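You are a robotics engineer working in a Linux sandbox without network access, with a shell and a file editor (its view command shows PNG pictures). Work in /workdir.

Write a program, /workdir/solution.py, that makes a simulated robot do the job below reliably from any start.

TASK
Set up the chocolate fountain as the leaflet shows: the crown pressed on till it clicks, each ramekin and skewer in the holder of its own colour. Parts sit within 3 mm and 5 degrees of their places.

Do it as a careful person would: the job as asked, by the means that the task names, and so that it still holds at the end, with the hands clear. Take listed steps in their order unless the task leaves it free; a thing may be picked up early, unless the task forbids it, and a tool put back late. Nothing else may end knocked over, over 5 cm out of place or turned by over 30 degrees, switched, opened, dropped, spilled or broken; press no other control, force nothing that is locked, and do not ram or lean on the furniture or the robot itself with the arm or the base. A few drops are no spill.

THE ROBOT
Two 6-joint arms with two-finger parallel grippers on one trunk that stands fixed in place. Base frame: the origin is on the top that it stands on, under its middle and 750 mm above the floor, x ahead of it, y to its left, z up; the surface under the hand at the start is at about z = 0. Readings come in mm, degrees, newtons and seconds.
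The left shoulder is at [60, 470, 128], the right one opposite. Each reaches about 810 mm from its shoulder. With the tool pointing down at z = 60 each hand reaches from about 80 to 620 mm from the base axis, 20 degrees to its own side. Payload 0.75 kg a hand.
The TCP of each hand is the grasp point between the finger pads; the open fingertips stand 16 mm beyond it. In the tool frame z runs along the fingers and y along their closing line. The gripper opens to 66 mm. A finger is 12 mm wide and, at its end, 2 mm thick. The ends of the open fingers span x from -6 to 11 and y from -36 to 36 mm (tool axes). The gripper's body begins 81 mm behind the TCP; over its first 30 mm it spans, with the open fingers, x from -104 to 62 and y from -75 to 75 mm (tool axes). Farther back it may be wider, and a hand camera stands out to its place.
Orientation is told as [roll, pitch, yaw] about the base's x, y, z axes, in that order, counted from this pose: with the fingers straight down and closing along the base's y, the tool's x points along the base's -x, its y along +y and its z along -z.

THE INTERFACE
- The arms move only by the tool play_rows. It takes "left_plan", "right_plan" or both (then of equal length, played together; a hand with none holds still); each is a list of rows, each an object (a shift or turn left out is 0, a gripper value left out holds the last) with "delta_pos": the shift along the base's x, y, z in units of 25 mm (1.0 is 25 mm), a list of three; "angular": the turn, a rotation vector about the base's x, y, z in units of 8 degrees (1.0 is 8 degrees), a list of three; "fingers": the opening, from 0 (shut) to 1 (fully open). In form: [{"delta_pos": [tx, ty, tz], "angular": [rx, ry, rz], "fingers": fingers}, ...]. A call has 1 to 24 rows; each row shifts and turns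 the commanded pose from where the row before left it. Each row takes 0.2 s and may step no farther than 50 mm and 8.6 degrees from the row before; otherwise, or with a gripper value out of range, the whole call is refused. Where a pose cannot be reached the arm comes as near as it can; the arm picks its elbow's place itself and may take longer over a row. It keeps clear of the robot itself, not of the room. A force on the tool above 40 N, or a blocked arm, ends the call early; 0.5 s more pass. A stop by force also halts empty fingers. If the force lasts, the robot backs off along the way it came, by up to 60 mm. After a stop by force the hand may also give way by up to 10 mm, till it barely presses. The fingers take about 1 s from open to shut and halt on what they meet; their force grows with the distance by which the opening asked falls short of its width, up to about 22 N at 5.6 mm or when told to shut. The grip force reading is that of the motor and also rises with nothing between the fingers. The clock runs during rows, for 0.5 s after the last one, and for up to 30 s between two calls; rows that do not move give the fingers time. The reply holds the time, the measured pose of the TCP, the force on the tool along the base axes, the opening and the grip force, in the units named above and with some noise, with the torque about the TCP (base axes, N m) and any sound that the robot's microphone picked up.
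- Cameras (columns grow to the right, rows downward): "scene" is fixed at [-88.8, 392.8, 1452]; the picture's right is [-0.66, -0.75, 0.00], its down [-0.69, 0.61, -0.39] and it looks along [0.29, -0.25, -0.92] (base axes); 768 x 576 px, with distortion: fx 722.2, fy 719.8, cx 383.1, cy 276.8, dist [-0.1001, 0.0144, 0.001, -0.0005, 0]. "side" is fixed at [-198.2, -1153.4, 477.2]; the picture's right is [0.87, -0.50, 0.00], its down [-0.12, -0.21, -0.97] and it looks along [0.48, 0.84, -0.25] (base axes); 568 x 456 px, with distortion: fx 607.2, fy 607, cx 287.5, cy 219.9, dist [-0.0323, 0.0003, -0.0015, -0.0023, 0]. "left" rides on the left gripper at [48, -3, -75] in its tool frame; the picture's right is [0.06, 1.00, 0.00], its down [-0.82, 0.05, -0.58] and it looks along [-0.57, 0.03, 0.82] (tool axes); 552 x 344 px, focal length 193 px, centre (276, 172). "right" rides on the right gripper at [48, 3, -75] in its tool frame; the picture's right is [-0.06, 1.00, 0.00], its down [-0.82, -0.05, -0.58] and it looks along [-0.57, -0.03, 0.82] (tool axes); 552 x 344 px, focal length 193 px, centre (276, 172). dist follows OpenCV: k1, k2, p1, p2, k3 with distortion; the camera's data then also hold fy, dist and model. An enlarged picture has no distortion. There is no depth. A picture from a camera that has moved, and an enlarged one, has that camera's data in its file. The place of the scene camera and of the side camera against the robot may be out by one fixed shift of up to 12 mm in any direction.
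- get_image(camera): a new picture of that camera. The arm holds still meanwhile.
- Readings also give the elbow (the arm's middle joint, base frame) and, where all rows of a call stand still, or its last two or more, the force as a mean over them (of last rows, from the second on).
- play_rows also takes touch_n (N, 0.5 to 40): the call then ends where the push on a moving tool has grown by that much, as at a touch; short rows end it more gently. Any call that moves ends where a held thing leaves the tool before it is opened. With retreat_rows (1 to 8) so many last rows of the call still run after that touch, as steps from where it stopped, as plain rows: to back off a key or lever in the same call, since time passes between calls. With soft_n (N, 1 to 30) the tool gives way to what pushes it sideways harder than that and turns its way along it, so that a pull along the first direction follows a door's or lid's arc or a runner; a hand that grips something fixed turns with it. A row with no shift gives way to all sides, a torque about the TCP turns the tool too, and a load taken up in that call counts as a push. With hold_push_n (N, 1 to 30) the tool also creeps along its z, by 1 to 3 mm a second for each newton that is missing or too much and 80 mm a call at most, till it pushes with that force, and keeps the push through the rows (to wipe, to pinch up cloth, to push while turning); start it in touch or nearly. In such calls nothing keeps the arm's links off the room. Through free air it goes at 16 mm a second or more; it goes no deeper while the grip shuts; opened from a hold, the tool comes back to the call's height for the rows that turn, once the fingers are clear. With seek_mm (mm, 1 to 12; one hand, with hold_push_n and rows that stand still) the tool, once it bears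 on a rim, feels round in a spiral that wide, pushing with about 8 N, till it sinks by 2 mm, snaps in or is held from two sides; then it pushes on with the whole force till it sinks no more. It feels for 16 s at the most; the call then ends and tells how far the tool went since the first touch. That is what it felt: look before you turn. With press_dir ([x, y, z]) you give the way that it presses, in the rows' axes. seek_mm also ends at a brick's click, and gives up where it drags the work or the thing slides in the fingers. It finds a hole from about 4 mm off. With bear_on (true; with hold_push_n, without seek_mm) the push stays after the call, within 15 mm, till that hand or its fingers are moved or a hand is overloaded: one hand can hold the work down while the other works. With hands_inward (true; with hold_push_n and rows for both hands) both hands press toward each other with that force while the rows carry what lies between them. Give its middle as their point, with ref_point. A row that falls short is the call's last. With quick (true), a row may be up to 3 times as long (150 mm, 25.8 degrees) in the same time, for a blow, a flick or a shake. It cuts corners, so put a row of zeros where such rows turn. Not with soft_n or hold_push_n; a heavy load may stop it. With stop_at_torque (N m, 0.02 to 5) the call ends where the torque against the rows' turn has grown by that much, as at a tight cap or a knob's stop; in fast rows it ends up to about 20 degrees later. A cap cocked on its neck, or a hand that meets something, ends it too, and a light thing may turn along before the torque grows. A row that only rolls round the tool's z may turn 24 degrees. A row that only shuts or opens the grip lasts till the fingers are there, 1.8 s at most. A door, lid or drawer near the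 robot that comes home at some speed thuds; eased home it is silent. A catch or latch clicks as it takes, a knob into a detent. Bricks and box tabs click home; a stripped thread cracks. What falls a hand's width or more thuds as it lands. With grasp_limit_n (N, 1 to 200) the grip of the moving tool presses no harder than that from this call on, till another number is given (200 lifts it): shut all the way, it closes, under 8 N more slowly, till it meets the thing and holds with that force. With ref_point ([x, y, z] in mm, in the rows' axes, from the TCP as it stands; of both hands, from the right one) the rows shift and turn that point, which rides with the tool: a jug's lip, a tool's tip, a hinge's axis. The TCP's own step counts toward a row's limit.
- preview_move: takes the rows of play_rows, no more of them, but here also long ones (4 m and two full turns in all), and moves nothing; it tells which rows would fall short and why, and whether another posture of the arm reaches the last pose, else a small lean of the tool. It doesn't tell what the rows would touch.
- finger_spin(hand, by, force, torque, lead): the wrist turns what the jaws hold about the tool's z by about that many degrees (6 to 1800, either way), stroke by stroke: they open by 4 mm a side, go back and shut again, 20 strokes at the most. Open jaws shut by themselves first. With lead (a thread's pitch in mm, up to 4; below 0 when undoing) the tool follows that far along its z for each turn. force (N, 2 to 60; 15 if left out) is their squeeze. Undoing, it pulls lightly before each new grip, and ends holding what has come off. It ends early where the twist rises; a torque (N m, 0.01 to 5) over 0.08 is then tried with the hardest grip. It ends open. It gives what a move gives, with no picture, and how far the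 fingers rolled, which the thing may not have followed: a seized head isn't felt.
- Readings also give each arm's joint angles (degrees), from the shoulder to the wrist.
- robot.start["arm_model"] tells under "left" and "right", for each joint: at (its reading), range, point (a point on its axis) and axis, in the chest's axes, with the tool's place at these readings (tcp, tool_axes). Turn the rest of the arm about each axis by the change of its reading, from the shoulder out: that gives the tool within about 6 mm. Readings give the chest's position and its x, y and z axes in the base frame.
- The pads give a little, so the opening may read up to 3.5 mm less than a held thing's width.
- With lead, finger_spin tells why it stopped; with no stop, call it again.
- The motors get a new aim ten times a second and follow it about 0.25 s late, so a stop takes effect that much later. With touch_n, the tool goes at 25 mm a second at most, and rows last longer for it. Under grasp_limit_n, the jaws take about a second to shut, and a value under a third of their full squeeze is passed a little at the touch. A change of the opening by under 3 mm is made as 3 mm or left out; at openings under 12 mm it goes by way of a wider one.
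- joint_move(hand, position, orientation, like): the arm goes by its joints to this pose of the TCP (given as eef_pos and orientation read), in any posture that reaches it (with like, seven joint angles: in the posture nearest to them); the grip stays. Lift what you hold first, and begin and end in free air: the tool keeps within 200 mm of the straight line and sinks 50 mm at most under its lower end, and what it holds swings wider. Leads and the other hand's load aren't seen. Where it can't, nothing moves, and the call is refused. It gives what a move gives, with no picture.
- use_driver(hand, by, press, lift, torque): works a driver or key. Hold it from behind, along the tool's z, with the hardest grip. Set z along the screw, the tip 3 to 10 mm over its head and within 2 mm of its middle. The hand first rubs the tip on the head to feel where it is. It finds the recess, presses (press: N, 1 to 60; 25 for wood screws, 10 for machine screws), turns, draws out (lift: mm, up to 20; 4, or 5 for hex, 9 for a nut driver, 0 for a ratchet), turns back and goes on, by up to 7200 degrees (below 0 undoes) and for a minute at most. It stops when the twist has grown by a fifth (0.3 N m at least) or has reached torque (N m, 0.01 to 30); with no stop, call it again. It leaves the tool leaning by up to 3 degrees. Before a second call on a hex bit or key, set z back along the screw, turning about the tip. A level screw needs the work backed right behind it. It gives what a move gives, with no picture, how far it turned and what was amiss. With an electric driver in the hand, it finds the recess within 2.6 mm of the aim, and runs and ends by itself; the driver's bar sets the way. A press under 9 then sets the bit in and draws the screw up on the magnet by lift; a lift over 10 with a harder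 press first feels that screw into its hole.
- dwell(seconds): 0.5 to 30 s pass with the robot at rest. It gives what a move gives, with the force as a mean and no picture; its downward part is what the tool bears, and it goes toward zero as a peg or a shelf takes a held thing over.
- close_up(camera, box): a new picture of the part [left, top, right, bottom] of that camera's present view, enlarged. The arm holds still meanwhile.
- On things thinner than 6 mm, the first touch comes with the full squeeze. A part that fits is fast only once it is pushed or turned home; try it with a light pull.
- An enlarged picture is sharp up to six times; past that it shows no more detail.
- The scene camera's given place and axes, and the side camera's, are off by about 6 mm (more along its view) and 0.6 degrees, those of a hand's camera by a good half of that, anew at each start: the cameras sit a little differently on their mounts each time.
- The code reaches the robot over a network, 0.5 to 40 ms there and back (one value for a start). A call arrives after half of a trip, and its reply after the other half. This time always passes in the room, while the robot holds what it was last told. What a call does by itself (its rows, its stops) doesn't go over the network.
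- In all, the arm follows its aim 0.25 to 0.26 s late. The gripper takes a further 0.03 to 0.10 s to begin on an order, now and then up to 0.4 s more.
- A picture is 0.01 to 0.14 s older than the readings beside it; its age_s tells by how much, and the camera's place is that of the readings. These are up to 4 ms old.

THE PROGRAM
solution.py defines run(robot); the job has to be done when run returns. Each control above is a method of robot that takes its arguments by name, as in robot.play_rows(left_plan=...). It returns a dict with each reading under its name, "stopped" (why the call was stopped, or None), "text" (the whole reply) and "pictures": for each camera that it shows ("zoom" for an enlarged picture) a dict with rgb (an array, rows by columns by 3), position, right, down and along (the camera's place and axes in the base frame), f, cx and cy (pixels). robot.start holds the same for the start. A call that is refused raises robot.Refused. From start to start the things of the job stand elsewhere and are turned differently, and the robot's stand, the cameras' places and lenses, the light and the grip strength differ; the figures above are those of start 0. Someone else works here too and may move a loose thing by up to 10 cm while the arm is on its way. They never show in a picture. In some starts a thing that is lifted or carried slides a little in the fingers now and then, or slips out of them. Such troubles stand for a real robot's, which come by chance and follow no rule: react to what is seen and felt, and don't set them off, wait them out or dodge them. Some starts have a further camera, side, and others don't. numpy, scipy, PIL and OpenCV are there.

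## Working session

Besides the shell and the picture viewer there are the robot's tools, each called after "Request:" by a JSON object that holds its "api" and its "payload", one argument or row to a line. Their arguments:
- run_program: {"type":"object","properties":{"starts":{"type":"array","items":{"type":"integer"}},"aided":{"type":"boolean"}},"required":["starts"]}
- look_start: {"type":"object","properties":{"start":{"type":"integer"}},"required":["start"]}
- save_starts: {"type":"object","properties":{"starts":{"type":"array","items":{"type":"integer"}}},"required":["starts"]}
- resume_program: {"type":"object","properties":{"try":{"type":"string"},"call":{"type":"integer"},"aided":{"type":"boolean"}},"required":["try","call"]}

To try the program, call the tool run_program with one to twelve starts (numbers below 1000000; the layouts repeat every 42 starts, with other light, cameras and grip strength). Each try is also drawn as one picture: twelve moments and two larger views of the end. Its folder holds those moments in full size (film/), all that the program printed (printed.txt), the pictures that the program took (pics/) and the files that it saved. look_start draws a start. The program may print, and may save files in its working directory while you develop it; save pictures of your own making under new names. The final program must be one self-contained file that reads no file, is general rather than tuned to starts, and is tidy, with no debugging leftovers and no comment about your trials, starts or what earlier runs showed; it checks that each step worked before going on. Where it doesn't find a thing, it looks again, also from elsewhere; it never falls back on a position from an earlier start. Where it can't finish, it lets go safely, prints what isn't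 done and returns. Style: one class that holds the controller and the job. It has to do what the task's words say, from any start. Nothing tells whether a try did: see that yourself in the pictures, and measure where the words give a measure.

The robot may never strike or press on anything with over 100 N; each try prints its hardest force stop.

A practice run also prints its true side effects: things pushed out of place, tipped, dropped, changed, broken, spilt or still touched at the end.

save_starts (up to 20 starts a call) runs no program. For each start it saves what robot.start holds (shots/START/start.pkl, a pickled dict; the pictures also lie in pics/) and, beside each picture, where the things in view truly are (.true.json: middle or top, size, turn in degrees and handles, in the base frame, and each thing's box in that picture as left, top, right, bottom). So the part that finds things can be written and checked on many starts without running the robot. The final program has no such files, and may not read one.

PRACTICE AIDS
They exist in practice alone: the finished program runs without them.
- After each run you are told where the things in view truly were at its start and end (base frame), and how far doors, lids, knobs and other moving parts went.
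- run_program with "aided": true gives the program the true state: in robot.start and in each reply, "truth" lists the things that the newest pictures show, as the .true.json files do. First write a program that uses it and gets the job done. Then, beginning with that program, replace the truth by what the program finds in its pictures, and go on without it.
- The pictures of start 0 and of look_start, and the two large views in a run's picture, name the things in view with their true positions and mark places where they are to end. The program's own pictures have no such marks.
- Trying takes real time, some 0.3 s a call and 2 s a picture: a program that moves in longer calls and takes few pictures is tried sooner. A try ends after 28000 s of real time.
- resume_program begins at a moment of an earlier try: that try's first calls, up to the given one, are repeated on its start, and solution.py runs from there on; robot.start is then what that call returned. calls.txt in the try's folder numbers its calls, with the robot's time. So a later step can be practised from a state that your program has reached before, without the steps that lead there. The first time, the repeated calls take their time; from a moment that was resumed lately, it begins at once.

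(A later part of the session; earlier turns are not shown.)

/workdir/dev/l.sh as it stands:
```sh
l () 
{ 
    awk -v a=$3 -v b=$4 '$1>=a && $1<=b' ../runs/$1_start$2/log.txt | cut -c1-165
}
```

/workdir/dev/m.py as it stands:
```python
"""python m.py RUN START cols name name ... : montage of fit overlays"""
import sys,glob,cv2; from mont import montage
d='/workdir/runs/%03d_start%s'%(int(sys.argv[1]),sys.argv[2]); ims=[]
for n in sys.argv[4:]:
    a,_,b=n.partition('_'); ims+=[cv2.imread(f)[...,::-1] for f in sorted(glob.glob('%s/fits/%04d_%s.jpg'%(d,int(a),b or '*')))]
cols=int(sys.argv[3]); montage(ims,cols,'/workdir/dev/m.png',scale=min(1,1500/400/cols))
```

```bash
cd /workdir/dev; sed -n 960,1356p src/d_job.py
```

```text
        if not self.look_at(arm.side, part, 3, 3, least=LIKELY):
            part.refuted.append(planned)
            self.lose(part)
            raise RuntimeError("the " + part.kind + " is not where it was")
        if self.held():
            error = apply(part.frame, 105 * UP) - grasped
            arm.shoulder, part.frame = arm.shoulder - error, shifted(part.frame, -error)
        else:
            near = [other for other in self.parts if other is not part and not other.placed
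                    and other.frame is not None and norm(middle(other.kind, other.frame) - planned) < 230]
            self.review(near)
            if any(other.frame is None for other in near):
                raise RuntimeError("something has been moved")
            if part.kind == "skewer" and part.frame[2, 2] > 0.99:
                # The fingers are to stand it upright in its socket, where it would wedge if it leant.
                across = np.cross(UP, np.cross(tool[:3, 1], UP))
                lean = across * (across @ part.frame[:3, 2])
                part.frame, aside = with_axis(part.frame, part.frame[:3, 2] - lean), 85 * lean
        self.least_gap = min(self.least_gap, 0)
        cost, tool = self.best_stance(arm, part, plan.grip, plan.hold, part.frame, plan.lift, near=tool)
        if cost == np.inf:
            raise RuntimeError("no room for the fingers at the " + part.kind)
        return tool, aside

    def close_in(self, arm, part, plan):
        """Goes to the part and grips it."""
        tool = self.stance = plan.tool
        arm.opening = self.wide_enough(part)
        for _ in range(3):
            tool, aside = self.aim_at(arm, part, plan, tool)
            out = self.way_out(tool, part.frame, part.kind)
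            if norm(shifted(tool, out)[:3, 3] - self.tool(arm)[:3, 3]) < 12:
                break
        self.glide(arm, shifted(tool, 0.6 * out + aside))
        self.glide(arm, shifted(tool, 0.1 * out + aside), step=8)
        self.settle(arm, tool, PADS, 1.2, 0.8, 1.3)
        if norm(apply(self.tool(arm), PADS) - apply(tool, PADS)) > 5:
            raise RuntimeError("the fingers don't get round the " + part.kind)
        width = self.set_fingers(arm, 0)
        if not plan.grip.width - 6 < width < plan.grip.width + 4:
            raise RuntimeError("the grip on the " + part.kind + " failed")
        arm.part, arm.grip, arm.hold, arm.opening = part, plan.grip, inverse(self.tool(arm)) @ part.frame, width
        arm.sighted, self.least_gap = False, GAPS[0]

    def lift(self, arm, height):
        """Raises the part; lets it go again if it drags its rack up with it or slides in the fingers."""
        part, start, hold = arm.part, self.tool(arm), arm.hold
        if part.kind == "skewer":
            self.glide(arm, shifted(start, 18 * UP), step=6)
            if self.tool(arm)[2, 3] < start[2, 3] + 14 - part.tries / 2:
                self.glide(arm, shifted(start, -2 * UP), step=6)
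                self.release(arm)
                raise RuntimeError("the skewer sticks")
        self.glide(arm, shifted(start, height * UP), step=8)
        self.look_in_hand(arm)
        slide = (middle(part.kind, start @ hold) - middle(part.kind, start @ arm.hold))[2]
        if slide > 3 and part.kind not in ("auger", "tower", "skewer") and part.tries < 6:
            self.glide(arm, shifted(start, (slide + 4) * UP), step=6)
            self.glide(arm, shifted(start, (slide - 1) * UP), step=3, learn=0)
            self.release(arm)
            raise RuntimeError("the " + part.kind + " slid in the fingers")

    def fetch(self, part):
        """Picks the part up in the way that gets it to its place, directly or by a detour; gives the arm."""
        for self.least_gap in GAPS:
            plan = self.plan(part, self.seat(part), KINDS[part.kind].rise)
            if plan.cost > (4 if part.kind == "skewer" else 10):
                detour = self.plan_passing(part) if part.kind == "skewer" else self.plan_relay(part, plan.cost - 3)
                plan = detour if detour.cost < plan.cost else plan
            if plan.cost < np.inf:
                break
        else:
            self.lose(part)
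            raise RuntimeError("no grip suits the " + part.kind)
        self.close_in(plan.arm, part, plan)
        part.last_seen, part.refuted, part.trust = None, [], 1
        part.backdrop = Record(view=self.last_glance, place=part.frame)
        self.lift(plan.arm, plan.lift)
        part.spot = getattr(plan, "spot", None)
        return plan.arm

    def meeting(self):
        """Where a skewer is passed from hand to hand: between the mast and the fountain."""
        return pose(position=(max(self.base.frame[0, 3] - 150, 160), 0, 150))

    def hand_over(self, giver):
        """Passes a skewer to the other hand, which takes whichever end of the handle is free."""
        part, taker = giver.part, self.other(giver)
        cost, tool = self.best_stance(giver, part, giver.grip, giver.hold, self.meeting(), 0)
        if cost == np.inf:
            raise RuntimeError("the skewer can't be held out")
        self.approach(giver, tool, 0)
        self.look_in_hand(giver)
        for self.least_gap in (GAPS[0], 1, -1):
            if giver.grip is BY_THE_NECK:
                plan = self.plan(part, self.seat(part), KINDS[part.kind].rise, [taker])
            else:
                plan = self.plan(part, part.frame, 0, [taker], BY_THE_NECK)
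            if plan.cost < np.inf:
                break
        else:
            raise RuntimeError("the other hand can't take the skewer")
        self.close_in(taker, part, plan)
        giver.part, giver.opening = None, 30
        self.set_fingers(giver, giver.opening)
        away = self.tool(giver)
        self.glide(giver, shifted(away, -60 * away[:3, 2]), step=15)
        self.park(giver)
        self.look_in_hand(taker)
        return taker

    # ------------------------------------------------------------ placing

    def align(self, arm, part, view, point):
        """Corrects the arm's model so that near a point it agrees with what the part goes on."""
        if part.kind in ON_THE_TOWER:
            group = [other for other in self.parts if other.placed and other.kind in ("tower",) + ON_THE_TOWER]
        else:
            group = [self.base] + [other for other in self.parts if other.placed and other.kind in ORDER[:2]]
        fit = locate(view, bodies(group), point, doubt_of(self.base.frame, 1.8, 0.4, 0.5), self.others(group))
        if fit.score < FOUND or len(fit.edges.points) < 20:
            return False
        arm.shoulder, view.frame = arm.shoulder - fit.motion[:3], shifted(view.frame, -fit.motion[:3])
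        part.frame = shifted(part.frame, -fit.motion[:3])
        return True

    def seat_view(self, arm, part):
        """A view of the part and the surroundings of its seat."""
        around = circle(30, -25, 8) if part.kind in ON_THE_TOWER else circle(90, 0, 8)
        return self.take_view(arm.side, np.r_[outline(part), apply(self.seat(part), around)], 15)

    def look_at_seat(self, arm, height):
        """Measures the part in the hand and what it goes on in one view.  False if the latter doesn't show."""
        part = arm.part
        part.frame = self.tool(arm) @ arm.hold
        view = self.seat_view(arm, part)
        self.look_in_hand(arm, view)
        return self.align(arm, part, view, apply(self.seat(part), height * UP))

    def over_seat(self, arm, height):
        """The tool's pose that holds its part so high over the seat, turned as it is now."""
        seat = self.seat(arm.part)
        frame = with_axis(self.tool(arm) @ arm.hold, seat[:3, 2])
        return pose(frame[:3, :3], seat[:3, 3] + height * UP) @ inverse(arm.hold)

    def height(self, arm):
        """How high the held part is over its seat."""
        return apply(self.tool(arm), arm.hold[:3, 3])[2] - self.seat(arm.part)[2, 3]

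    def press(self, arm, height, aside=0, stir=0.0):
        """Lowers the part toward a height, stirring it round at the end; tells the height it got to."""
        goal = shifted(self.over_seat(arm, height), aside)
        path = self.line(arm, goal, 4)
        if stir:
            turns = [polar(stir * min(1, k / 3, (18 - k) / 3), 45 * k) for k in range(1, 19)]
            path += list(solve(arm.shoulder, shifted(goal, np.array(turns)), path[-1]))
        self.follow(arm, path, learn=0)
        self.check_grip(arm)
        return self.height(arm)

    def descend(self, arm, height):
        """Lowers the part in stages, so that it can't be forced if it jams."""
        while self.height(arm) > height + 6:
            aim = max(height, self.height(arm) - 24)
            if self.press(arm, aim) > aim + 6 and self.press(arm, aim, stir=2) > aim + 6:
                raise RuntimeError("the " + arm.part.kind + " jams")

    def pass_gate(self, arm, height, level, aside):
        """Lines the part up over a narrow place and lowers it in; backs off and tries again if it sticks."""
        nudges = (NUDGES - (KINDS[arm.part.kind].near, 0, 0)) @ turn(2, self.joints(arm)[0]).T
        for attempt, nudge in enumerate(nudges):
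            self.descend(arm, height + 6)
            if self.height(arm) < height + 1.5:
                self.glide(arm, self.over_seat(arm, height + 6), step=6)
            if aside < 2:
                self.look_at_seat(arm, height + level)
            self.settle(arm, shifted(self.over_seat(arm, height + 4), nudge), apply(arm.hold, level * UP),
                        aside, 2.5, 5)
            if (aside >= 2 or self.press(arm, height - 8, nudge) < height - 3.5
                    or self.press(arm, height - 9, nudge, 2.5 + attempt / 3) < height - (2 if attempt > 1 else 3.5)):
                return
        raise RuntimeError("the " + arm.part.kind + " doesn't go in")

    def press_home(self, arm):
        """Presses the part down till it bears on its seat, and the crown till it clicks."""
        part = arm.part
        if part.kind == "crown" and part.spot is None:
            for push in (4, 10, 16, 22, 28, 34):
                self.press(arm, -push)
                if self.clicked:
                    return
        elif self.press(arm, -3) > min(KINDS[part.kind].gates[-1][0] / 3, 3.5) and part.spot is None:
            self.press(arm, -6, stir=2)

    def place(self, arm):
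        """Brings the held part over its seat, lowers it home and lets it go."""
        part = arm.part
        details, home = KINDS[part.kind], part.spot is None
        rise, gates = (details.rise, details.gates) if home else (details.lift, ())
        cost, tool = self.best_stance(arm, part, arm.grip, arm.hold, self.seat(part), rise)
        if cost == np.inf:
            raise RuntimeError("the " + part.kind + " can't be placed as it is held")
        self.stance, arm.sighted = tool, False
        self.approach(arm, tool, rise * UP)
        if part.kind == "skewer" and home:
            self.sight_tip(arm)
        if not home:
            self.look_in_hand(arm)
        elif not self.look_at_seat(arm, gates[0][0]):
            self.review_base()
        if norm(self.over_seat(arm, rise)[:2, 3] - self.tool(arm)[:2, 3]) > 35:
            raise RuntimeError("the " + part.kind + " is not over its place")
        self.glide(arm, self.over_seat(arm, gates[0][0] + 14 if gates else rise - 8))
        for gate in gates:
            self.pass_gate(arm, *gate)
        self.descend(arm, 4)
        if part.kind == "skewer" and home and part.tries < 7:
            self.check_entered(arm)
        self.press_home(arm)
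        self.release(arm)
        view = self.seat_view(arm, part)
        if home:
            self.align(arm, part, view, part.frame[:3, 3])
        if part.kind == "skewer" and home:
            part.frame = self.seat(part)
            found = self.fit_part(view, part, part.frame, 1.5, 1.5).score > FOUND + 0.1
        else:
            found = self.look_at(arm.side, part, 1.5, 2, view)
        part.spot = None
        if not found:
            self.lose(part)

    def release(self, arm):
        """Eases the push, opens the fingers and draws the hand away."""
        self.follow(arm, [self.joints(arm)], learn=0)
        part, tool = arm.part, self.tool(arm)
        part.frame = tool @ arm.hold
        arm.part, arm.opening = None, self.wide_enough(part)
        self.set_fingers(arm, arm.opening)
        self.glide(arm, shifted(tool, self.way_out(tool, part.frame, part.kind)), step=8)

    def check_seated(self, part):
        """Counts the part as placed if it was last seen in its seat."""
        if part.frame is not None:
            seat = self.seat(part)
            off = inverse(seat) @ part.frame
            slack = 1.8 if part.kind in ("auger", "skewer") else 1
            seated = max(norm(off[:2, 3]) / 3.5, abs(off[2, 3]) / 3, angle_between(off[:3, 2], UP) / DEG / 4.5) < slack
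            part.placed = seated and (part.kind != "crown" or self.clicked or part.tries > 3)
            if part.placed:
                part.frame = pose(with_axis(part.frame, UP)[:3, :3], seat[:3, 3])
        return part.placed

    # ------------------------------------------------------------ recovering

    def back_off(self, arm):
        """Takes the hand clear of the work, with its part if that is still between the fingers."""
        part = arm.part
        # Only the tower can slide on to a narrower step of its own and still be held.
        if part and self.set_fingers(arm, 0) < (27 if part.kind == "tower" else arm.opening - 4):
            part.frame, part.spot, arm.part = self.tool(arm) @ arm.hold, None, None
            self.lose(part)
        if arm.part:
            part.frame, arm.opening = self.tool(arm) @ arm.hold, self.reading[arm.side + "_opening"]
            if self.clearance(arm, self.joints(arm), arm.opening, (part, arm.hold)) < 20:
                self.glide(arm, shifted(self.tool(arm), self.lift_for(part, arm.grip) * UP), step=8, learn=0)
        elif not arm.parked:
            self.set_fingers(arm, arm.opening)
            tool = self.tool(arm)
            if self.clearance(arm, self.joints(arm), arm.opening) < 15:
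                self.glide(arm, shifted(tool, 15 * UP - 35 * tool[:3, 2]), step=8, learn=0)

    def set_aside(self, arm):
        """Puts the held part down in a free spot or, failing that, on whatever lies below."""
        part = arm.part
        for spot in self.spare_poses(part):
            if self.best_stance(arm, part, arm.grip, arm.hold, spot, KINDS[part.kind].lift)[0] < np.inf:
                part.spot = spot
                self.attempt(self.place, arm)
                break
        if arm.part:
            for _ in range(30):
                goal = shifted(self.tool(arm), -15 * UP)
                if not self.follow(arm, self.line(arm, goal, 5), learn=0) or self.tool(arm)[2, 3] > goal[2, 3] + 7:
                    break
            self.release(arm)
            self.lose(part)
        part.spot = None

    def recover(self, part):
        """Gets back to a known state after a step went wrong."""
        if self.stance is not None:
            self.failed_stances.append(self.stance)
        self.least_gap = GAPS[0]
        for arm in sorted(self.arms.values(), key=lambda arm: arm.part is not None):
            self.attempt(self.back_off, arm)
            if arm.part is None and self.other(arm).part:
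                self.attempt(self.park, arm)
        for arm in self.arms.values():
            if arm.part is None:
                self.park(arm)
            elif part.tries % 2 == 0 and arm.grip is KINDS["skewer"]:
                arm.grip = BY_THE_END
            elif self.stance is None and part.tries > 1 or part.tries % (6 if part.kind == "skewer" else 2) == 0:
                self.set_aside(arm)
                self.park(arm)
        if not self.held():
            self.review_all()
            if part.tries % 3 == 0 and part.trust < CERTAIN + 0.05:
                # A thing that can't be got at may have been mistaken for the part.
                self.lose(part)
                part.refuted += [middle(part.kind, part.last_seen)] if part.last_seen is not None else []

    def review_all(self):
        self.review_base()
        loose = [part for part in self.parts if part.frame is not None and not part.placed]
        for side in (-1, 1):
            self.review([part for part in loose if part.frame is not None
                         and side * (part.frame[1, 3] - self.base.frame[1, 3]) > 0])
        self.review([part for part in self.parts if part.placed])

    def attempt(self, step, *arguments):
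        """Runs a step and tells whether it got through."""
        try:
            step(*arguments)
        except self.troubles as trouble:
            self.last_trouble = str(trouble)
            return False
        return True

    # ------------------------------------------------------------ the whole job

    def get_ready(self):
        self.park_both()
        self.fixtures, self.parts, self.sightings = [], [], []
        self.base = self.rack = None
        self.base = Record(kind="base", frame=self.find_base())
        self.fixtures.append(self.base)
        self.calibrate()
        self.register_scene()
        self.survey()

    def install(self, part):
        """Brings a part to its place, or a stage nearer to it."""
        arm, self.stance = next((arm for arm in self.arms.values() if arm.part is part), None), None
        if arm is None:
            self.glance()
            for lost in self.parts:
                if lost is not part and lost.frame is None and lost.tries < 2:
                    lost.tries += not self.attempt(self.find_again, lost)
            if part.frame is None:
                self.find_again(part)
            self.park_both()
            if self.check_seated(part):
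                return
            arm = self.fetch(part)
        else:
            self.look_in_hand(arm)
        while arm.grip is not KINDS[part.kind]:
            arm = self.hand_over(arm)
        self.place(arm)
        self.check_seated(part)

    def finish(self):
        for arm in self.arms.values():
            if arm.part:
                self.attempt(self.set_aside, arm)
            self.park(arm)
        self.review_all()

    def run(self):
        if not any(self.attempt(self.get_ready) for _ in range(3)):
            print("Not done: nothing was set up, because", self.last_trouble)
            return
        for _ in range(3):
            while todo := [part for part in self.parts if not part.placed]:
                part = min((part for part in todo if part.kind == todo[0].kind),
                           key=lambda part: (not among(part, self.held()), part.tries // 2))
                part.tries += 1
                if part.tries > 10:
                    break
                if not self.attempt(self.install, part):
                    self.attempt(self.recover, part)
            self.attempt(self.finish)
            if todo or all(part.placed for part in self.parts):
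                break
        left = [part.kind for part in self.parts if not part.placed]
        if left:
            print("Not in place:", ", ".join(left), "-", self.last_trouble)
        elif not self.clicked:
            print("All parts are in place, but the crown was not heard to click.")
        else:
            print("The fountain is set up.")


def run(robot):
    FountainJob(robot).run()
```

```bash
cd /workdir/dev; cat src/c_kinds.py; python m.py 33 109 3 177 185 202 209
```

```text
# ---------------------------------------------------------------- the job

def kind(width, low, depth, lean, lift, rests=(), seat=None, gates=(), leans=range(-90, 91, 5), high=None, near=1):
    """How a kind of part is held, found and fitted.

    width: across the place where it is gripped; low: height on it of the fingers' lowest corner;
    depth: how far the fingertips reach past its axis; lean: the tool's best angle to that axis;
    lift: how far it is raised to come free; rests: tilts in which it may lie about;
    seat: height of its foot over the base's;
    gates: for each narrow place on the way down, the height over the seat at which it is met,
    the height on the part that meets it, and how nearly it has to be hit;
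    leans: the angles that will do; high: what low is for a part that is taken upside down;
    near: how far it is aimed toward the shoulder, since the wrist drives it outward once it catches on a rim.
    """
    return Record(width=width, low=low, depth=depth, lean=lean, lift=lift, rests=rests, seat=seat, gates=gates,
                  rise=gates[0][0] + 22 if gates else 0, leans=leans, high=high, near=near)


ANY_LEAN = range(-150, 151, 5)
KINDS = {
    "ramekin": kind(54, 16, 13, 15, 30, (0, 22, 45, 69, 90), 12, [(6, 0, 1.0)], ANY_LEAN, 33),
    "basin": kind(58, 6, 7, 10, 30, (0, 8), 66, [(18, 0, 0.8), (6, 0, 0.9)]),
    "auger": kind(9, 126, 10, 20, 35, (0, 90), 70, [(14, 0, 0.8)]),
    "tower": kind(42, 59, 13, 45, 30, (0, 87), 70, [(142, 0, 2.0), (124, 0, 0.9), (12, 0, 0.9)]),
    "large tier": kind(49.2, 20.3, 5, 20, 30, (0, 12), 109.2, [(87, 16, 2.5), (52, 16, 1.5), (27, 16, 0.6)]),
    "medium tier": kind(43.2, 17.3, 5, 20, 30, (0, 13), 140, [(59, 13, 2.5), (47, 13, 1.5), (24, 13, 0.6)]),
    "small tier": kind(37.2, 15.3, 5, 20, 30, (0, 15), 167, [(34, 11, 2.5), (22, 11, 0.6)], near=0),
    "crown": kind(50.6, 10, 9, 20, 30, (0, 25, 46, 68, 88), 191, [(21, 0, 2.5), (9, 0, 0.6)], ANY_LEAN, 24.5),
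    "skewer": kind(12, 105, 13, 17, 44, (0, 88), 12, [(30, 0, 1.2)], range(5, 31, 5)),
}
# Grips by which a skewer is passed from hand to hand.
BY_THE_NECK = kind(12, 82, 9, 85, 44, leans=(-90, -85, -80, -75, 75, 80, 85, 90))
BY_THE_END = kind(12, 110, 9, 60, 44)
ORDER = tuple(KINDS)
ON_THE_TOWER = ORDER[4:8]
# Holders on the base: their places, and radius and height of a circle that shows their colour.
HOLDERS = {"ramekin": (RINGS, 25.8, 18.1), "skewer": (TUBES, 6.6, 42.1)}
BOARD_TOP = 12.0
# Corners of the board and the table, from the middle of the skewers' rack; x of the table's edge behind the mast.
BOARD = (np.array([-277.0, -143.0]), np.array([33.0, 702.0]))
TABLE = (np.array([-520.0, -320.0]), np.array([130.0, 870.0]))
NEAR_EDGE = -45
WORKSPACE = [np.array([x, y, BOARD_TOP]) for x in (20, 260, 500) for y in (-440, -200, 40, 280, 500)]
CELL = 127
# Room that the hand leaves to other things: as a rule, and where a part can't be got at otherwise.
GAPS = (2.5, -1, -4)
# Aims for the tries at a narrow place, in mm away from the shoulder and across.
NUDGES = np.array([(0, 0, 0), (-1, 0, 0), (1.5, 0, 0), (-0.5, 1.5, 0), (-0.5, -1.5, 0), (-2, 0, 0)])
# Shares of a shape's edges that a fit must find: where it is expected, where it is sought, to end a search.
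FOUND, LIKELY, CERTAIN = 0.42, 0.5, 0.7
# Views of the base for calibrating: bearing, lean and roll of the tool, aim past its middle, least distance.
LOOKOUTS = [(0, 5, 0, 0, 300), (-35, 20, 0, 0, 300), (-20, 30, 70, 0, 300), (0, 40, 110, 0, 280),
            (0, 25, 30, 0, 280), (15, -10, 0, 0, 280), (40, 20, 0, 0, 300), (20, 30, -70, 0, 300),
            (0, 40, -110, 0, 280), (0, 25, 0, 110, 220), (20, 15, 0, 70, 180), (0, 5, 0, 60, 180)]


def among(thing, things):
    return any(thing is other for other in things)


def missing(parts):
    """One of each kind of the parts whose place isn't known."""
    return {part.kind: part for part in parts if part.frame is None}


def bodies(things):
    return [(SHAPES[thing.kind], thing.frame) for thing in things]


def middle(name, frame):
    return apply(frame, SHAPES[name][0].middle)


def outline(part):
    return apply(part.frame, surface_points(part.kind))


def colour_of(fit):
    """The colour of a fitted skewer's handle, or of a ramekin's rim, wall or bottom, whichever is on top."""
    if fit.kind == "ramekin":
        radius, height = (25.9, 35.1) if fit.frame[2, 2] > 0.6 else (27.1, 24) if fit.frame[2, 2] > -0.6 else (15, -0.1)
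        points = apply(fit.frame, circle(radius, height, 60))
        points = points[np.argsort(points[:, 2])[40:]]
    else:
        points = apply(fit.frame, np.r_[circle(5.6, 126.8, 16), circle(3, 128.1, 16), circle(6.1, 105, 16)])
    return colour_at(fit.view, points, [(SHAPES[fit.kind], fit.frame)])
```

View /workdir/dev/m.png

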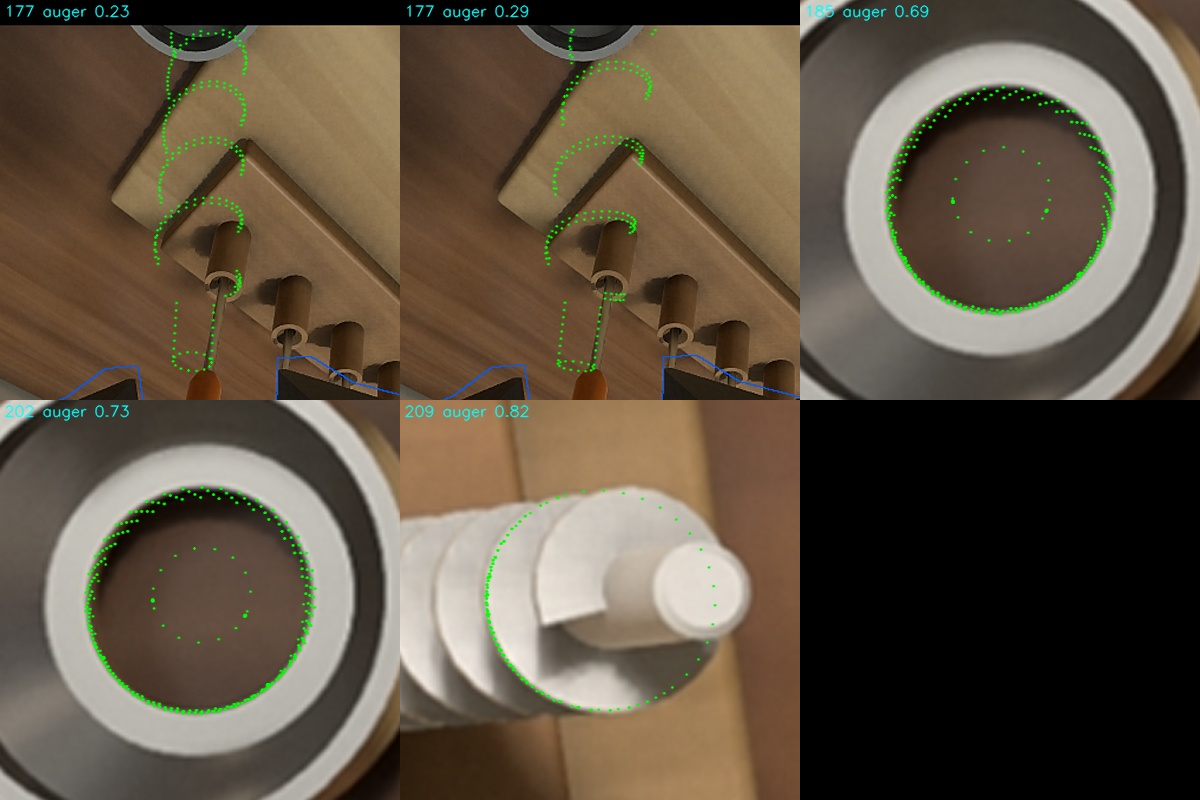

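```bash
cd /workdir/dev; . ./l.sh; l 033 109 0 60 | grep -i 'auger\|odd' | cut -c1-200; ls ../runs/033_start109 ../runs/033_start109/fits | head -30; grep -i -A25 'truly\|start' ../runs/033_start109/printed.txt | head -5; cat m.py; cat rec.py
```

```text
../runs/033_start109:
calls.pkl
calls.txt
film
film.png
fits
log.txt
pics
printed.txt
solution.py
state_0072.pkl
state_0094.pkl
state_0119.pkl
state_0143.pkl
state_0172.pkl
state_0177t.pkl
state_0183.pkl
state_0203t.pkl
state_0207.pkl
state_0210t.pkl
state_0214.pkl
state_0217t.pkl
state_0221.pkl
state_0224t.pkl
state_0228.pkl
state_0231t.pkl
state_0235.pkl
state_0238t.pkl
state_0242.pkl
state_0245t.pkl
"""python m.py RUN START cols name name ... : montage of fit overlays"""
import sys,glob,cv2; from mont import montage
d='/workdir/runs/%03d_start%s'%(int(sys.argv[1]),sys.argv[2]); ims=[]
for n in sys.argv[4:]:
    a,_,b=n.partition('_'); ims+=[cv2.imread(f)[...,::-1] for f in sorted(glob.glob('%s/fits/%04d_%s.jpg'%(d,int(a),b or '*')))]
cols=int(sys.argv[3]); montage(ims,cols,'/workdir/dev/m.png',scale=min(1,1500/400/cols))
import pickle, numpy as np, cv2, glob
import job as J
def folder(run,start): return '/workdir/runs/%03d_start%d'%(run,start)
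def calls(run,start):
    f=open(folder(run,start)+'/calls.pkl','rb'); s=pickle.load(f); C=[]
    while True:
        try: C.append(pickle.load(f))
        except Exception: break
    return s,C
def picture(C,n):
    p=dict(next(iter(C[n-1][2]['pictures'].values()))); p['rgb']=cv2.imdecode(p['rgb'],1); return p
class Fake:
    class Refused(Exception): pass
def state(run,start,tag):
    s=J.FountainJob.__new__(J.FountainJob); s.__dict__.update(pickle.load(open(folder(run,start)+'/state_%s.pkl'%tag,'rb'))); s.robot=Fake(); s.troubles=(RuntimeError,); s.__dict__.setdefault("least_gap",2.5); s.__dict__.setdefault("first_plans",[])
    return s
```

```bash
cd /workdir/dev; grep -n -i 'auger\|odd' ../runs/033_start109/log.txt | head -40 | cut -c1-200; cat src/b_vision.py
```

```text
57:  67    fit fit_upright scene auger 0.72 n348 [ 397.2 -365.4   27.5] t15.8 moved [0.4 1.4 5.3] 0.6deg
58:  67   note auger 0.72 ev 0.72 [ 396.3 -372.4    2.5] t15.8 slid -25.0 
66:  71   odd [[161, -229], [449, 457], [393, -137], [131, 631], [53, -9], [269, 101], [269, 39]]
73:  72    auger (array([ 398., -353.,   71.]), 16)  None
168: 172 INSTALL auger [ 396.3 -372.4    2.5] t15.8 310s
172: 177    fit look_at right auger 0.23 n160 [ 394.5 -365.4    4.6] t12.8 moved [1.8 2.5 3. ] 4.7deg
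173: 177    fit look_at right auger 0.29 n131 [ 368.7 -372.9   10. ] t24.2 moved [-8.1  0.3  3.9] 16.1deg
174: 177 LOST auger [ 396.3 -372.4    2.5] t15.8
175: 177 TROUBLE RuntimeError('the auger is not where it was') < install fetch close_in aim_at
178: 183 INSTALL auger None 331s
179: 185    fit find_again scene auger 0.69 n344 [ 396.8 -369.8   11.9] t15.8 moved [0.4 2.6 9.4] 0.1deg
180: 186    fit find_again scene auger 0.26 n327 [353.4  83.2  79.9] t1.0 moved [ 8.9 11.1 -2.1] 1.0deg
181: 186   not genuine auger 0.69 [ 396.8 -369.8   11.9] t15.8 
182: 202    fit fit_upright scene auger 0.73 n360 [ 397.1 -365.9   25.8] t15.9 moved [0.3 1.3 5.2] 0.4deg
183: 202   not genuine auger 0.73 [ 397.1 -365.9   25.8] t15.9 
184: 202   odd [[447, 457], [439, 69], [393, -137], [237, 27], [237, 113], [129, 631], [53, -11]]
185: 203   note auger 0.86 ev 0.86 [441.9 438.4 149.9] t164.3 slid 2.0 
186: 203 FOUND auger [441.9 438.4 149.9] t164.3 None
193: 203 LOST auger [441.9 438.4 149.9] t164.3
194: 203 TROUBLE RuntimeError('no grip suits the auger') < install fetch
196: 207 INSTALL auger None 416s
197: 209    fit find_again scene auger 0.82 n152 [441.8 437.8 151.9] t164.5 moved [-0.4 -0.8  1.9] 0.3deg
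198: 210    fit find_again scene auger 0.16 n378 [345.1  79.5  81.5] t2.9 moved [ 2.8  6.6 -0.6] 2.9deg
199: 210   note auger 0.82 ev 0.82 [441.8 438.4 149.9] t164.5 slid -2.0 
200: 210 FOUND auger [441.8 438.4 149.9] t164.5 None
207: 210 LOST auger [441.8 438.4 149.9] t164.5
208: 210 TROUBLE RuntimeError('no grip suits the auger') < install fetch
210: 214 INSTALL auger None 459s
211: 216    fit find_again scene auger 0.81 n161 [441.8 437.9 151.4] t164.5 moved [-0.3 -0.5  1.4] 0.2deg
212: 217    fit find_again scene auger 0.16 n365 [344.9  79.6  81.3] t3.0 moved [ 2.7  6.6 -0.8] 3.0deg
213: 217   note auger 0.81 ev 0.81 [441.8 438.2 150.4] t164.5 slid -1.0 
214: 217 FOUND auger [441.8 438.2 150.4] t164.5 None
221: 217 LOST auger [441.8 438.2 150.4] t164.5
222: 217 TROUBLE RuntimeError('no grip suits the auger') < install fetch
224: 221 INSTALL auger None 502s
225: 223    fit find_again scene auger 0.84 n151 [441.8 437.8 152. ] t164.4 moved [ 0.4 -0.3  1.6] 0.3deg
226: 224    fit find_again scene auger 0.24 n319 [353.2  83.9  81.5] t1.1 moved [ 6.9 11.3 -0.5] 1.1deg
227: 224   note auger 0.84 ev 0.84 [441.8 438.4 150.1] t164.4 slid -2.0 
228: 224 FOUND auger [441.8 438.4 150.1] t164.4 None
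235: 224 LOST auger [441.8 438.4 150.1] t164.4
# ---------------------------------------------------------------- fitting shapes to pictures

def solid_edges(item, eye, gap):
    """Points on a solid's creases and outline as seen from eye, their directions and weights."""
    eye, profile = eye - item.at, item.profile
    away, bearing = max(norm(eye[:2]), 1e-6), math.atan2(eye[1], eye[0])
    found = [(np.zeros((0, 3)), np.zeros((0, 3)), 0)]
    for i, (r, z, crease, wall) in enumerate(profile):
        rounded = 0 < i < len(profile) - 1 and wall and profile[i - 1, 3]
        if r and (crease or rounded):
            points = circle(r, z, int(np.clip(2 * np.pi * r / gap, 10, 150)), 0.37 * i)
            if not crease:
                outward = points[:, :2] @ eye[:2] / r - r
                before, after = (dz * outward - dr * (eye[2] - z)
                                 for dr, dz in np.diff(profile[i - 1:i + 2, :2], axis=0))
                points = points[before * after < 0]
            found.append((points, points[:, [1, 0, 2]] * (-1, 1, 0), crease or wall))
        if wall:
            dr, dz = profile[i + 1, :2] - (r, z)
            cosine = (r - dr / dz * (z - eye[2])) / away
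            count = max(1, round(math.hypot(dr, dz) / gap))
            along = (np.arange(count)[:, None] + 0.5) / count
            for side in (-1, 1) if abs(cosine) < 1 else ():
                degrees = (bearing + side * math.acos(cosine)) / DEG
                direction = polar(dr, degrees, dz)
                found.append((polar(r, degrees, z) + along * direction, np.tile(direction, (count, 1)), wall))
    if item.name == "auger":
        angle = np.arange(0, (FLIGHT.high - FLIGHT.low) / FLIGHT.pitch * 2 * np.pi, gap / FLIGHT.radius)
        x, y, rise = FLIGHT.radius * np.cos(angle), FLIGHT.radius * np.sin(angle), FLIGHT.pitch / (2 * np.pi)
        for drop, weight in ((0, 1), (FLIGHT.thickness, 0.5)):
            found.append((np.c_[x, y, FLIGHT.low + rise * angle - drop], np.c_[-y, x, 0 * x + rise], weight))
    points, directions, weights = zip(*found)
    return (np.concatenate(points) + item.at, np.concatenate(directions),
            np.repeat(weights, [len(p) for p in points]))


def hidden(bodies, eye, points):
    """Which of the points the bodies, each a shape and its pose, hide from eye."""
    out = np.zeros(len(points), bool)
    length = norm(eye - points)
    rays = (eye - points) / length[:, None]
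    for shape, frame in bodies:
        for item in shape:
            offset = points - apply(frame, item.at + item.middle)
            nearest = np.clip(-(offset * rays).sum(1), 0, length)
            near = np.flatnonzero(~out & (norm(offset + nearest[:, None] * rays) < item.radius))
            if not len(near):
                continue
            start, ray = offset[near] @ frame[:3, :3] + item.middle, rays[near] @ frame[:3, :3]
            r, z = item.profile[:-1, :2].T
            dr, dz = np.diff(item.profile[:, :2], axis=0).T
            dz = np.where(abs(dz) < 1e-2, 1e-2, dz)
            u, v = r + dr / dz * (start[:, 2:] - z), dr / dz * ray[:, 2:]
            a = (ray[:, :2] ** 2).sum(1)[:, None] - v * v + 1e-12
            b = (start[:, :2] * ray[:, :2]).sum(1)[:, None] - u * v
            square = b * b - a * ((start[:, :2] ** 2).sum(1)[:, None] - u * u)
            for sign in (-1, 1):
                reach = (sign * np.sqrt(abs(square)) - b) / a
                share = (start[:, 2:] + reach * ray[:, 2:] - z) / dz
                out[near] |= ((square > 1e-6) & (reach > 1) & (reach < length[near, None])
                              & (share >= 0) & (share <= 1)).any(1)
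    return out


def camera_pose(picture):
    left, _, right = np.linalg.svd(np.stack([picture[k] for k in ("right", "down", "along")], 1))
    return pose(left @ right, picture["position"])


def make_view(picture, frame, lens=1.0):
    """A picture without distortion, with its camera's pose and its edges' strength and direction."""
    image = picture["rgb"].astype(np.float32)
    level = cv2.GaussianBlur(image.mean(2), (0, 0), 6) + 25
    mean = image.mean(2, keepdims=True)
    vivid = cv2.GaussianBlur(2 * image - mean, (0, 0), 1.2)
    gx, gy = cv2.Sobel(vivid, cv2.CV_32F, 1, 0) / 8, cv2.Sobel(vivid, cv2.CV_32F, 0, 1) / 8
    xx, xy, yy = (cv2.GaussianBlur(np.einsum("ijk,ijk->ij", a, b) / 3, (0, 0), 0.8)
                  for a, b in ((gx, gx), (gx, gy), (gy, gy)))
    strength, angle = np.sqrt(np.hypot(xx - yy, 2 * xy)) / level, np.arctan2(2 * xy, xx - yy) / 2
    y, x = np.indices(strength.shape, np.float32)
    crest = np.all([strength >= cv2.remap(strength, x + side * np.cos(angle), y + side * np.sin(angle),
                                          cv2.INTER_LINEAR) for side in (-1, 1)], 0)
    noise = max(4 * float(np.median(strength)), 0.008)
    return Record(frame=frame, focal=picture["f"] * lens, size=np.array(image.shape[1::-1]), rgb=picture["rgb"],
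                  centre=np.array([picture["cx"], picture["cy"]]) - 0.5, level=level, noise=noise,
                  smooth=cv2.GaussianBlur(2 * image - mean, (0, 0), 0.8), angle=angle, maps={},
                  ridge=crest * strength ** 2 / (strength ** 2 + noise ** 2), mask=np.zeros(level.shape, np.uint8))


def pixels(view, points):
    """Where points given in the camera's frame show."""
    return points[..., :2] * (view.focal / np.maximum(points[..., 2:], 1)) + view.centre.astype(points.dtype)


def in_picture(view, points):
    """Which of the points, given in the camera's frame, fall on an unmasked part of the picture."""
    where = pixels(view, points)
    x, y = np.clip(where, 0, view.size - 1).astype(int).T
    return (where > 3).all(1) & (where < view.size - 4).all(1) & (view.mask[y, x] == 0)


def edge_maps(view, spread):
    """For twelve directions: whether such an edge lies within spread pixels, less the clutter."""
    if spread not in view.maps:
        kernel = cv2.getStructuringElement(cv2.MORPH_ELLIPSE, (2 * spread + 1,) * 2)
        maps = np.zeros((12,) + view.ridge.shape, np.int8)
        rows, columns = np.nonzero(view.ridge * (view.mask == 0))
        for k in range(12):
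            off = abs((view.angle[rows, columns] - k * np.pi / 12 + np.pi / 2) % np.pi - np.pi / 2)
            edges = np.zeros(view.ridge.shape, np.uint8)
            edges[rows, columns] = 100 * view.ridge[rows, columns] * np.clip(1.6 - off / 0.2, 0, 1)
            near = cv2.GaussianBlur(cv2.dilate(edges, kernel), (0, 0), 0.7 * spread)
            maps[k] = near - np.float32(0.6) * cv2.blur(near, (25 + 3 * spread,) * 2)
        view.maps[spread] = maps
    return view.maps[spread]


def visible_edges(view, bodies, others=(), gap=7, most=600, cropped=True):
    """Points of the bodies' visible edges about gap pixels apart, in the camera's frame."""
    eye, found = view.frame[:3, 3], []
    for shape, frame in bodies:
        local = apply(inverse(frame), eye)
        for item in shape:
            points, directions, weights = solid_edges(
                item, local, gap * norm(local - item.at - item.middle) / view.focal)
            found.append((apply(frame, points), directions @ frame[:3, :3].T, weights))
    world, directions, weights = (np.concatenate(x) for x in zip(*found))
    points = (world - eye) @ view.frame[:3, :3]
    keep = np.flatnonzero(points[:, 2] > 15)
    if cropped:
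        keep = keep[in_picture(view, points[keep])]
    keep = keep[~hidden(list(bodies) + list(others), eye, world[keep])]
    if len(keep) > most:
        keep = keep[np.linspace(0, len(keep) - 1, most).astype(int)]
    normals = np.cross(points[keep], directions[keep] @ view.frame[:3, :3])
    return Record(points=points[keep], normals=normals / (norm(normals[:, :2])[:, None] + 1e-9),
                  weights=weights[keep], world=world[keep])


def sensitivity(view, edges, centre):
    """Pixels by which each edge moves across itself per shift, turn about centre and focal change."""
    across = edges.normals * (view.focal / edges.points[:, 2:])
    world = across @ view.frame[:3, :3].T
    return np.c_[world, np.cross(edges.world - centre, world), (across * edges.points)[:, :2].sum(1)]


def edge_support(view, edges, points, spread):
    """How well each set of moved edge points lies on edges of the picture."""
    direction = np.rint(np.arctan2(edges.normals[:, 1], edges.normals[:, 0]) * 12 / np.pi).astype(np.int32) % 12
    where = (pixels(view, points) + 0.5).astype(np.int32)
    x, y = where[..., 0], where[..., 1]
    width, height = (int(n) for n in view.size)
    found = edge_maps(view, spread).take((direction * height + y) * width + x, mode="clip")
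    found *= (x >= 0) & (x < width) & (y >= 0) & (y < height)
    return found @ (edges.weights / edges.weights.sum() / 100).astype(np.float32)


def peaks(places, scores, count, apart):
    """Indices of the best scores whose places lie apart."""
    scores, chosen = scores.copy(), []
    while len(chosen) < count and scores.max(initial=-np.inf) > -np.inf:
        chosen.append(scores.argmax())
        scores[norm(places - places[chosen[-1]]) < apart] = -np.inf
    return chosen


def coarse_motions(view, edges, centre, doubt):
    """The few motions within the doubt that best lay the edges on those of the picture."""
    rng = np.random.default_rng(0)
    root = np.linalg.cholesky(doubt)
    moves = sensitivity(view, edges, centre)[:, :6] @ root
    power, axes = np.linalg.eigh(moves.T @ moves / len(moves))
    width, root = np.sqrt(np.maximum(power, 1e-9)), root @ axes
    spreads = [s for s in (12, 6, 3, 2) if s <= max(3, width.max() / 1.5)]
    to_camera, arms = inverse(view.frame), (edges.world - centre).astype(np.float32)

    def rate(guesses, spread):
        motions = guesses @ root.T
        rotations = np.swapaxes(to_camera[:3, :3] @ from_vector(motions[:, 3:]), 1, 2).astype(np.float32)
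        points = arms @ rotations + apply(to_camera, centre + motions[:, :3]).astype(np.float32)[:, None]
        return edge_support(view, edges, points, spread) - 0.004 * (guesses ** 2).sum(1)

    count = int(np.clip(30 * np.prod(np.maximum(2 * width / spreads[0], 1)), 500, 8000))
    guesses = rng.normal(size=(count, 6)) * np.where(width > spreads[0], 1.1, 0.5)
    guesses[0] = 0
    guesses = guesses[peaks(guesses * width, rate(guesses, spreads[0]), 20, spreads[0])]
    for spread in spreads:
        for shrink in (1, 0.7, 0.5):
            steps = rng.normal(size=(len(guesses), 36, 6)) * np.minimum(spread * shrink / width, 0.5)
            steps[:, 0] = 0
            scores = rate((guesses[:, None] + steps).reshape(-1, 6), spread).reshape(len(guesses), -1)
            guesses = guesses + steps[np.arange(len(guesses)), scores.argmax(1)]
        guesses = guesses[peaks(guesses * width, scores.max(1), max(4, len(guesses) // 2), spread / 2)]
    return guesses[:3] @ root.T


def crossings(view, edges, reach):
    """Offsets and strengths of the five strongest picture edges across each edge point."""
    where, across = pixels(view, edges.points), edges.normals[:, :2]
    offsets = np.arange(-reach - 1, reach + 1.01, 0.5)
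    colours = 0
    for aside in (-2, 0, 2):
        line = (where + aside * across[:, ::-1] * (-1, 1))[:, None] + offsets[:, None] * across[:, None]
        colours = colours + cv2.remap(view.smooth, line.astype(np.float32), None, cv2.INTER_LINEAR,
                                      borderMode=cv2.BORDER_REPLICATE) / 3
    slope = np.sqrt(((colours[:, 2:] - colours[:, :-2]) ** 2).mean(2))
    slope /= view.level[where[:, 1].astype(int), where[:, 0].astype(int), None]
    before, here, after = slope[:, :-2], slope[:, 1:-1], slope[:, 2:]
    crest = (here > before) & (here >= after)
    offsets = offsets[2:-2] + 0.25 * crest * (before - after) / np.minimum(before - 2 * here + after, -1e-9)
    strengths = crest * here ** 2 / (here ** 2 + view.noise ** 2)
    best = np.argsort(-strengths, 1)[:, :5]
    return np.take_along_axis(offsets, best, 1), np.take_along_axis(strengths, best, 1)


def evidence(edges, hits):
    """The share of edges found, with those across the main direction counting as much as those along it.

    Straight grain or the board's edge can pass for a part seen from its side, but not by this measure.
    """
    normals, weights = edges.normals[:, :2], edges.weights
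    across = abs(normals @ np.linalg.eigh(normals.T @ normals)[1][:, -1]) < 0.8
    return float(np.mean([hits[some] @ weights[some] / (weights[some].sum() + 0.5) for some in (across, ~across)]))


def refine(view, bodies, others, centre, prior, motion):
    """Robust least squares on the edges' offsets, from a motion that is nearly right."""
    motion = np.r_[motion, 0.0]
    for widths in ((3, 2), (1.2, 0.8)):
        move = twist(motion, centre)
        edges = visible_edges(view, [(shape, move @ frame) for shape, frame in bodies], others)
        if len(edges.points) < 12:
            return Record(move=np.eye(4), motion=motion, score=0.0, merit=0.0, evidence=0.0, edges=edges)
        moves = sensitivity(view, edges, centre + motion[:3])
        offsets, strengths = crossings(view, edges, int(2.5 * widths[0] + 2))
        offsets, step = offsets - moves[:, 6:] * motion[6], np.zeros(7)
        for width in np.repeat(widths, 4):
            likely = strengths * np.exp(-0.5 * ((offsets - (moves @ step)[:, None]) / width) ** 2)
            total = likely.sum(1) + 1e-9
            weights = 0.3 * edges.weights * total / (total + 0.25) / width ** 2
            knowledge = moves.T @ (moves * weights[:, None]) + prior
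            step = np.linalg.solve(knowledge, moves.T @ (weights * (likely * offsets).sum(1) / total) - prior @ motion)
        motion = np.r_[motion[:3] + step[:3], to_vector(from_vector(step[3:6]) @ from_vector(motion[3:6])),
                       motion[6] + step[6]]
    hits = (strengths * np.exp(-0.5 * (offsets - (moves @ step)[:, None]) ** 2)).max(1)
    score = float(hits @ edges.weights / edges.weights.sum())
    return Record(move=twist(motion, centre), motion=motion, doubt=inverse(knowledge), edges=edges, score=score,
                  merit=score - 0.003 * motion @ prior @ motion, evidence=min(score, evidence(edges, hits) + 0.05))


def locate(view, bodies, centre, doubt, others=(), lens_doubt=1e-5):
    """The rigid move that lays the bodies on the picture; score is the share of edges found."""
    prior = np.diag(np.r_[np.zeros(6), lens_doubt ** -2])
    prior[:6, :6] = inverse(doubt)
    edges = visible_edges(view, bodies, others, gap=9, most=200)
    starts = coarse_motions(view, edges, centre, doubt) if len(edges.points) >= 10 else [np.zeros(6)]
    return max((refine(view, bodies, others, centre, prior, start) for start in starts), key=lambda fit: fit.merit)


def doubt_of(frame, shift, tilt, spin=0.1):
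    """Covariance of a pose: shift in mm along the base's axes, tilt and spin of its axis in degrees."""
    doubt = np.diag(np.r_[np.ones(3) * shift, np.zeros(3)] ** 2)
    doubt[3:, 3:] = frame[:3, :3] @ np.diag(np.radians([tilt, tilt, spin]) ** 2) @ frame[:3, :3].T
    return doubt


def scan(view, shape, frames, half, step, count=3):
    """Slides the shape in each of the poses over a square; gives the best scores and poses for each."""
    ticks = np.arange(-half, half + step / 2, step)
    grid = np.array([(x, y, 0) for x in ticks for y in ticks], float)
    slides, found = (grid @ view.frame[:3, :3]).astype(np.float32), []
    for frame in frames:
        edges = visible_edges(view, [(shape, frame)], gap=6, most=80 if len(shape) == 1 else 200, cropped=False)
        if len(edges.points) >= 12:
            spread = max(2, round(0.55 * step * view.focal / edges.points[:, 2].mean()))
            scores = edge_support(view, edges, edges.points.astype(np.float32) + slides[:, None], spread)
            found += [(scores[k], shifted(frame, grid[k])) for k in peaks(grid, scores, count, 30)]
    return found


def odd_spots(plans):
    """Oddness and place of spots with rare colours; each plan is a view, a grid 2 mm fine and its free points."""
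    counts, sorted_plans, found = np.zeros((48, 48, 48)), [], []
    for view, grid, free in plans:
        where = pixels(view, apply(inverse(view.frame), grid)).astype(np.float32)
        covered = cv2.remap(view.mask, where, None, cv2.INTER_NEAREST, borderValue=1) | ~free
        logs = np.log(cv2.remap(cv2.GaussianBlur(view.rgb, (0, 0), 1.5), where, None, cv2.INTER_LINEAR) + 12.0)
        cells = np.clip(logs @ [[20, 0, 1.3], [-20, 14, 1.3], [0, -14, 1.3]] + (24, 24, 0), 0, 47).astype(int)
        free = cv2.dilate(covered, np.ones((5, 5))) == 0
        np.add.at(counts, tuple(cells[free].T), 1)
        sorted_plans.append((grid, free, cells))
    shares = gaussian_filter(counts, 0.8) / max(counts.sum(), 1)
    for grid, free, cells in sorted_plans:
        oddness = cv2.GaussianBlur(free / (1 + (shares[tuple(np.moveaxis(cells, -1, 0))] / 0.0008) ** 2), (0, 0), 6)
        summits = (oddness == cv2.dilate(oddness, np.ones((15, 15)))) & (oddness > 0.1)
        found += [(oddness[i, j], grid[i, j]) for i, j in np.argwhere(summits[12:-12, 12:-12]) + 12]
    places, strengths = (np.array([spot[k] for spot in found]) for k in (1, 0))
    return [found[k] for k in peaks(places, strengths, 14, 30)]


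def changes(before, after):
    """For each pixel of two views from one place, how surely a thing has come or gone; shadows count little."""
    first, second = (np.log(cv2.GaussianBlur(view.rgb.astype(np.float32), (0, 0), 1) + 20) for view in (before, after))
    step = second - first - np.median(second - first, (0, 1))
    grey = step.mean(2)
    strength = 2 * norm(step - grey[..., None]) + abs(grey - cv2.GaussianBlur(grey, (0, 0), 3)) + 0.2 * abs(grey)
    return np.clip(strength / max(4 * np.median(strength), 0.1) - 0.7, 0, 1) * ((before.mask | after.mask) == 0)


def changed_share(before, after, points):
    """The share of those points that both views show that lie on changes; 1 if they show hardly any."""
    local = apply(inverse(after.frame), points)
    x, y = pixels(after, local[in_picture(before, local) & in_picture(after, local)]).astype(int).T
    return cv2.dilate(changes(before, after), np.ones((7, 7)))[y, x].mean() if len(x) > 0.3 * len(points) else 1


def cover(view, points):
    """Masks the convex hull of points given in the camera's frame."""
    corners = np.clip(pixels(view, points), -5000, 5000).astype(np.int32)
    cv2.fillConvexPoly(view.mask, cv2.convexHull(corners), 1)


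def strip_along(view, frame, heights, reach):
    """The picture along the axis of frame at those heights, and in half mm up to reach on each side of it."""
    local = inverse(view.frame) @ frame
    side = np.cross(local[:3, 2], local[:3, 3])
    across = np.arange(-reach, reach + 0.1, 0.5)[:, None] * side / norm(side)
    where = pixels(view, apply(local, heights[:, None] * UP)[:, None] + across).astype(np.float32)
    return cv2.blur(cv2.remap(view.smooth, where, None, cv2.INTER_LINEAR, borderMode=cv2.BORDER_REPLICATE), (1, 5))


def shaft_shows(view, frame, heights):
    """How plainly a skewer's shaft shows at each height: by a colour that is no blend of those on its two sides."""
    strip = strip_along(view, frame, heights, 3.5)
    inner, sides = strip[:, 3:-3], np.stack([strip[:, :2], strip[:, -2:]]).mean(2, keepdims=True)
    unlike = norm(inner - np.clip(inner, sides.min(0), sides.max(0)))
    contrast = np.sort(unlike, 1)[:, -3:].mean(1) / (abs(strip).mean((1, 2)) + 25)
    return contrast ** 2 / (contrast ** 2 + 0.04)


def shaft_end(view, frame):
    """At what height the shaft of a skewer at frame is seen to end, and how plainly."""
    heights = np.arange(30, -55, -0.5)
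    drops = np.correlate(shaft_shows(view, frame, heights), np.r_[np.full(16, 1 / 16), np.full(12, -1 / 12)])
    return heights[drops.argmax() + 16] + 3, drops.max()


def misses_mouth(view, frame, mouth):
    """Whether a skewer that should enter a tube at that height leaves its dark bore empty, or covers its wall."""
    grey = cv2.blur(strip_along(view, frame, mouth - np.arange(-8, 20, 0.5), 7).mean(2), (3, 3)) + 2
    around = np.minimum.reduce([grey[:-24, 7:-7], grey[24:, 7:-7], grey[12:-12, :-14], grey[12:-12, 14:]])
    bore, wall = (around / grey[12:-12, 7:-7]).max(), shaft_shows(view, frame, mouth - np.arange(16, 28, 0.5)).mean()
    return bore > 2.5 or wall > 0.62


def colour_at(view, points, bodies):
    """Median chromaticity of those points that are in sight."""
    local = apply(inverse(view.frame), points)
    clear = in_picture(view, local) & ~hidden(bodies, view.frame[:3, 3], points)
    x, y = np.rint(pixels(view, local[clear])).astype(int).T
    rgb = view.rgb[y, x] + 1.0
    return np.median(rgb / rgb.sum(1, keepdims=True), 0) if len(rgb) else np.full(3, 1 / 3)


def likeness(colours, wanted):
    """How well two sets of colours pair off, from 0 to 1, whatever their cast and strength."""
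    colours, wanted = colours - colours.mean(0), wanted - wanted.mean(0)
    products, sizes = colours @ wanted.T, (norm(colours.ravel()), norm(wanted.ravel()))
    return products[linear_sum_assignment(-products)].sum() / (sizes[1] * max(sizes[0], 0.7 * sizes[1]))
```

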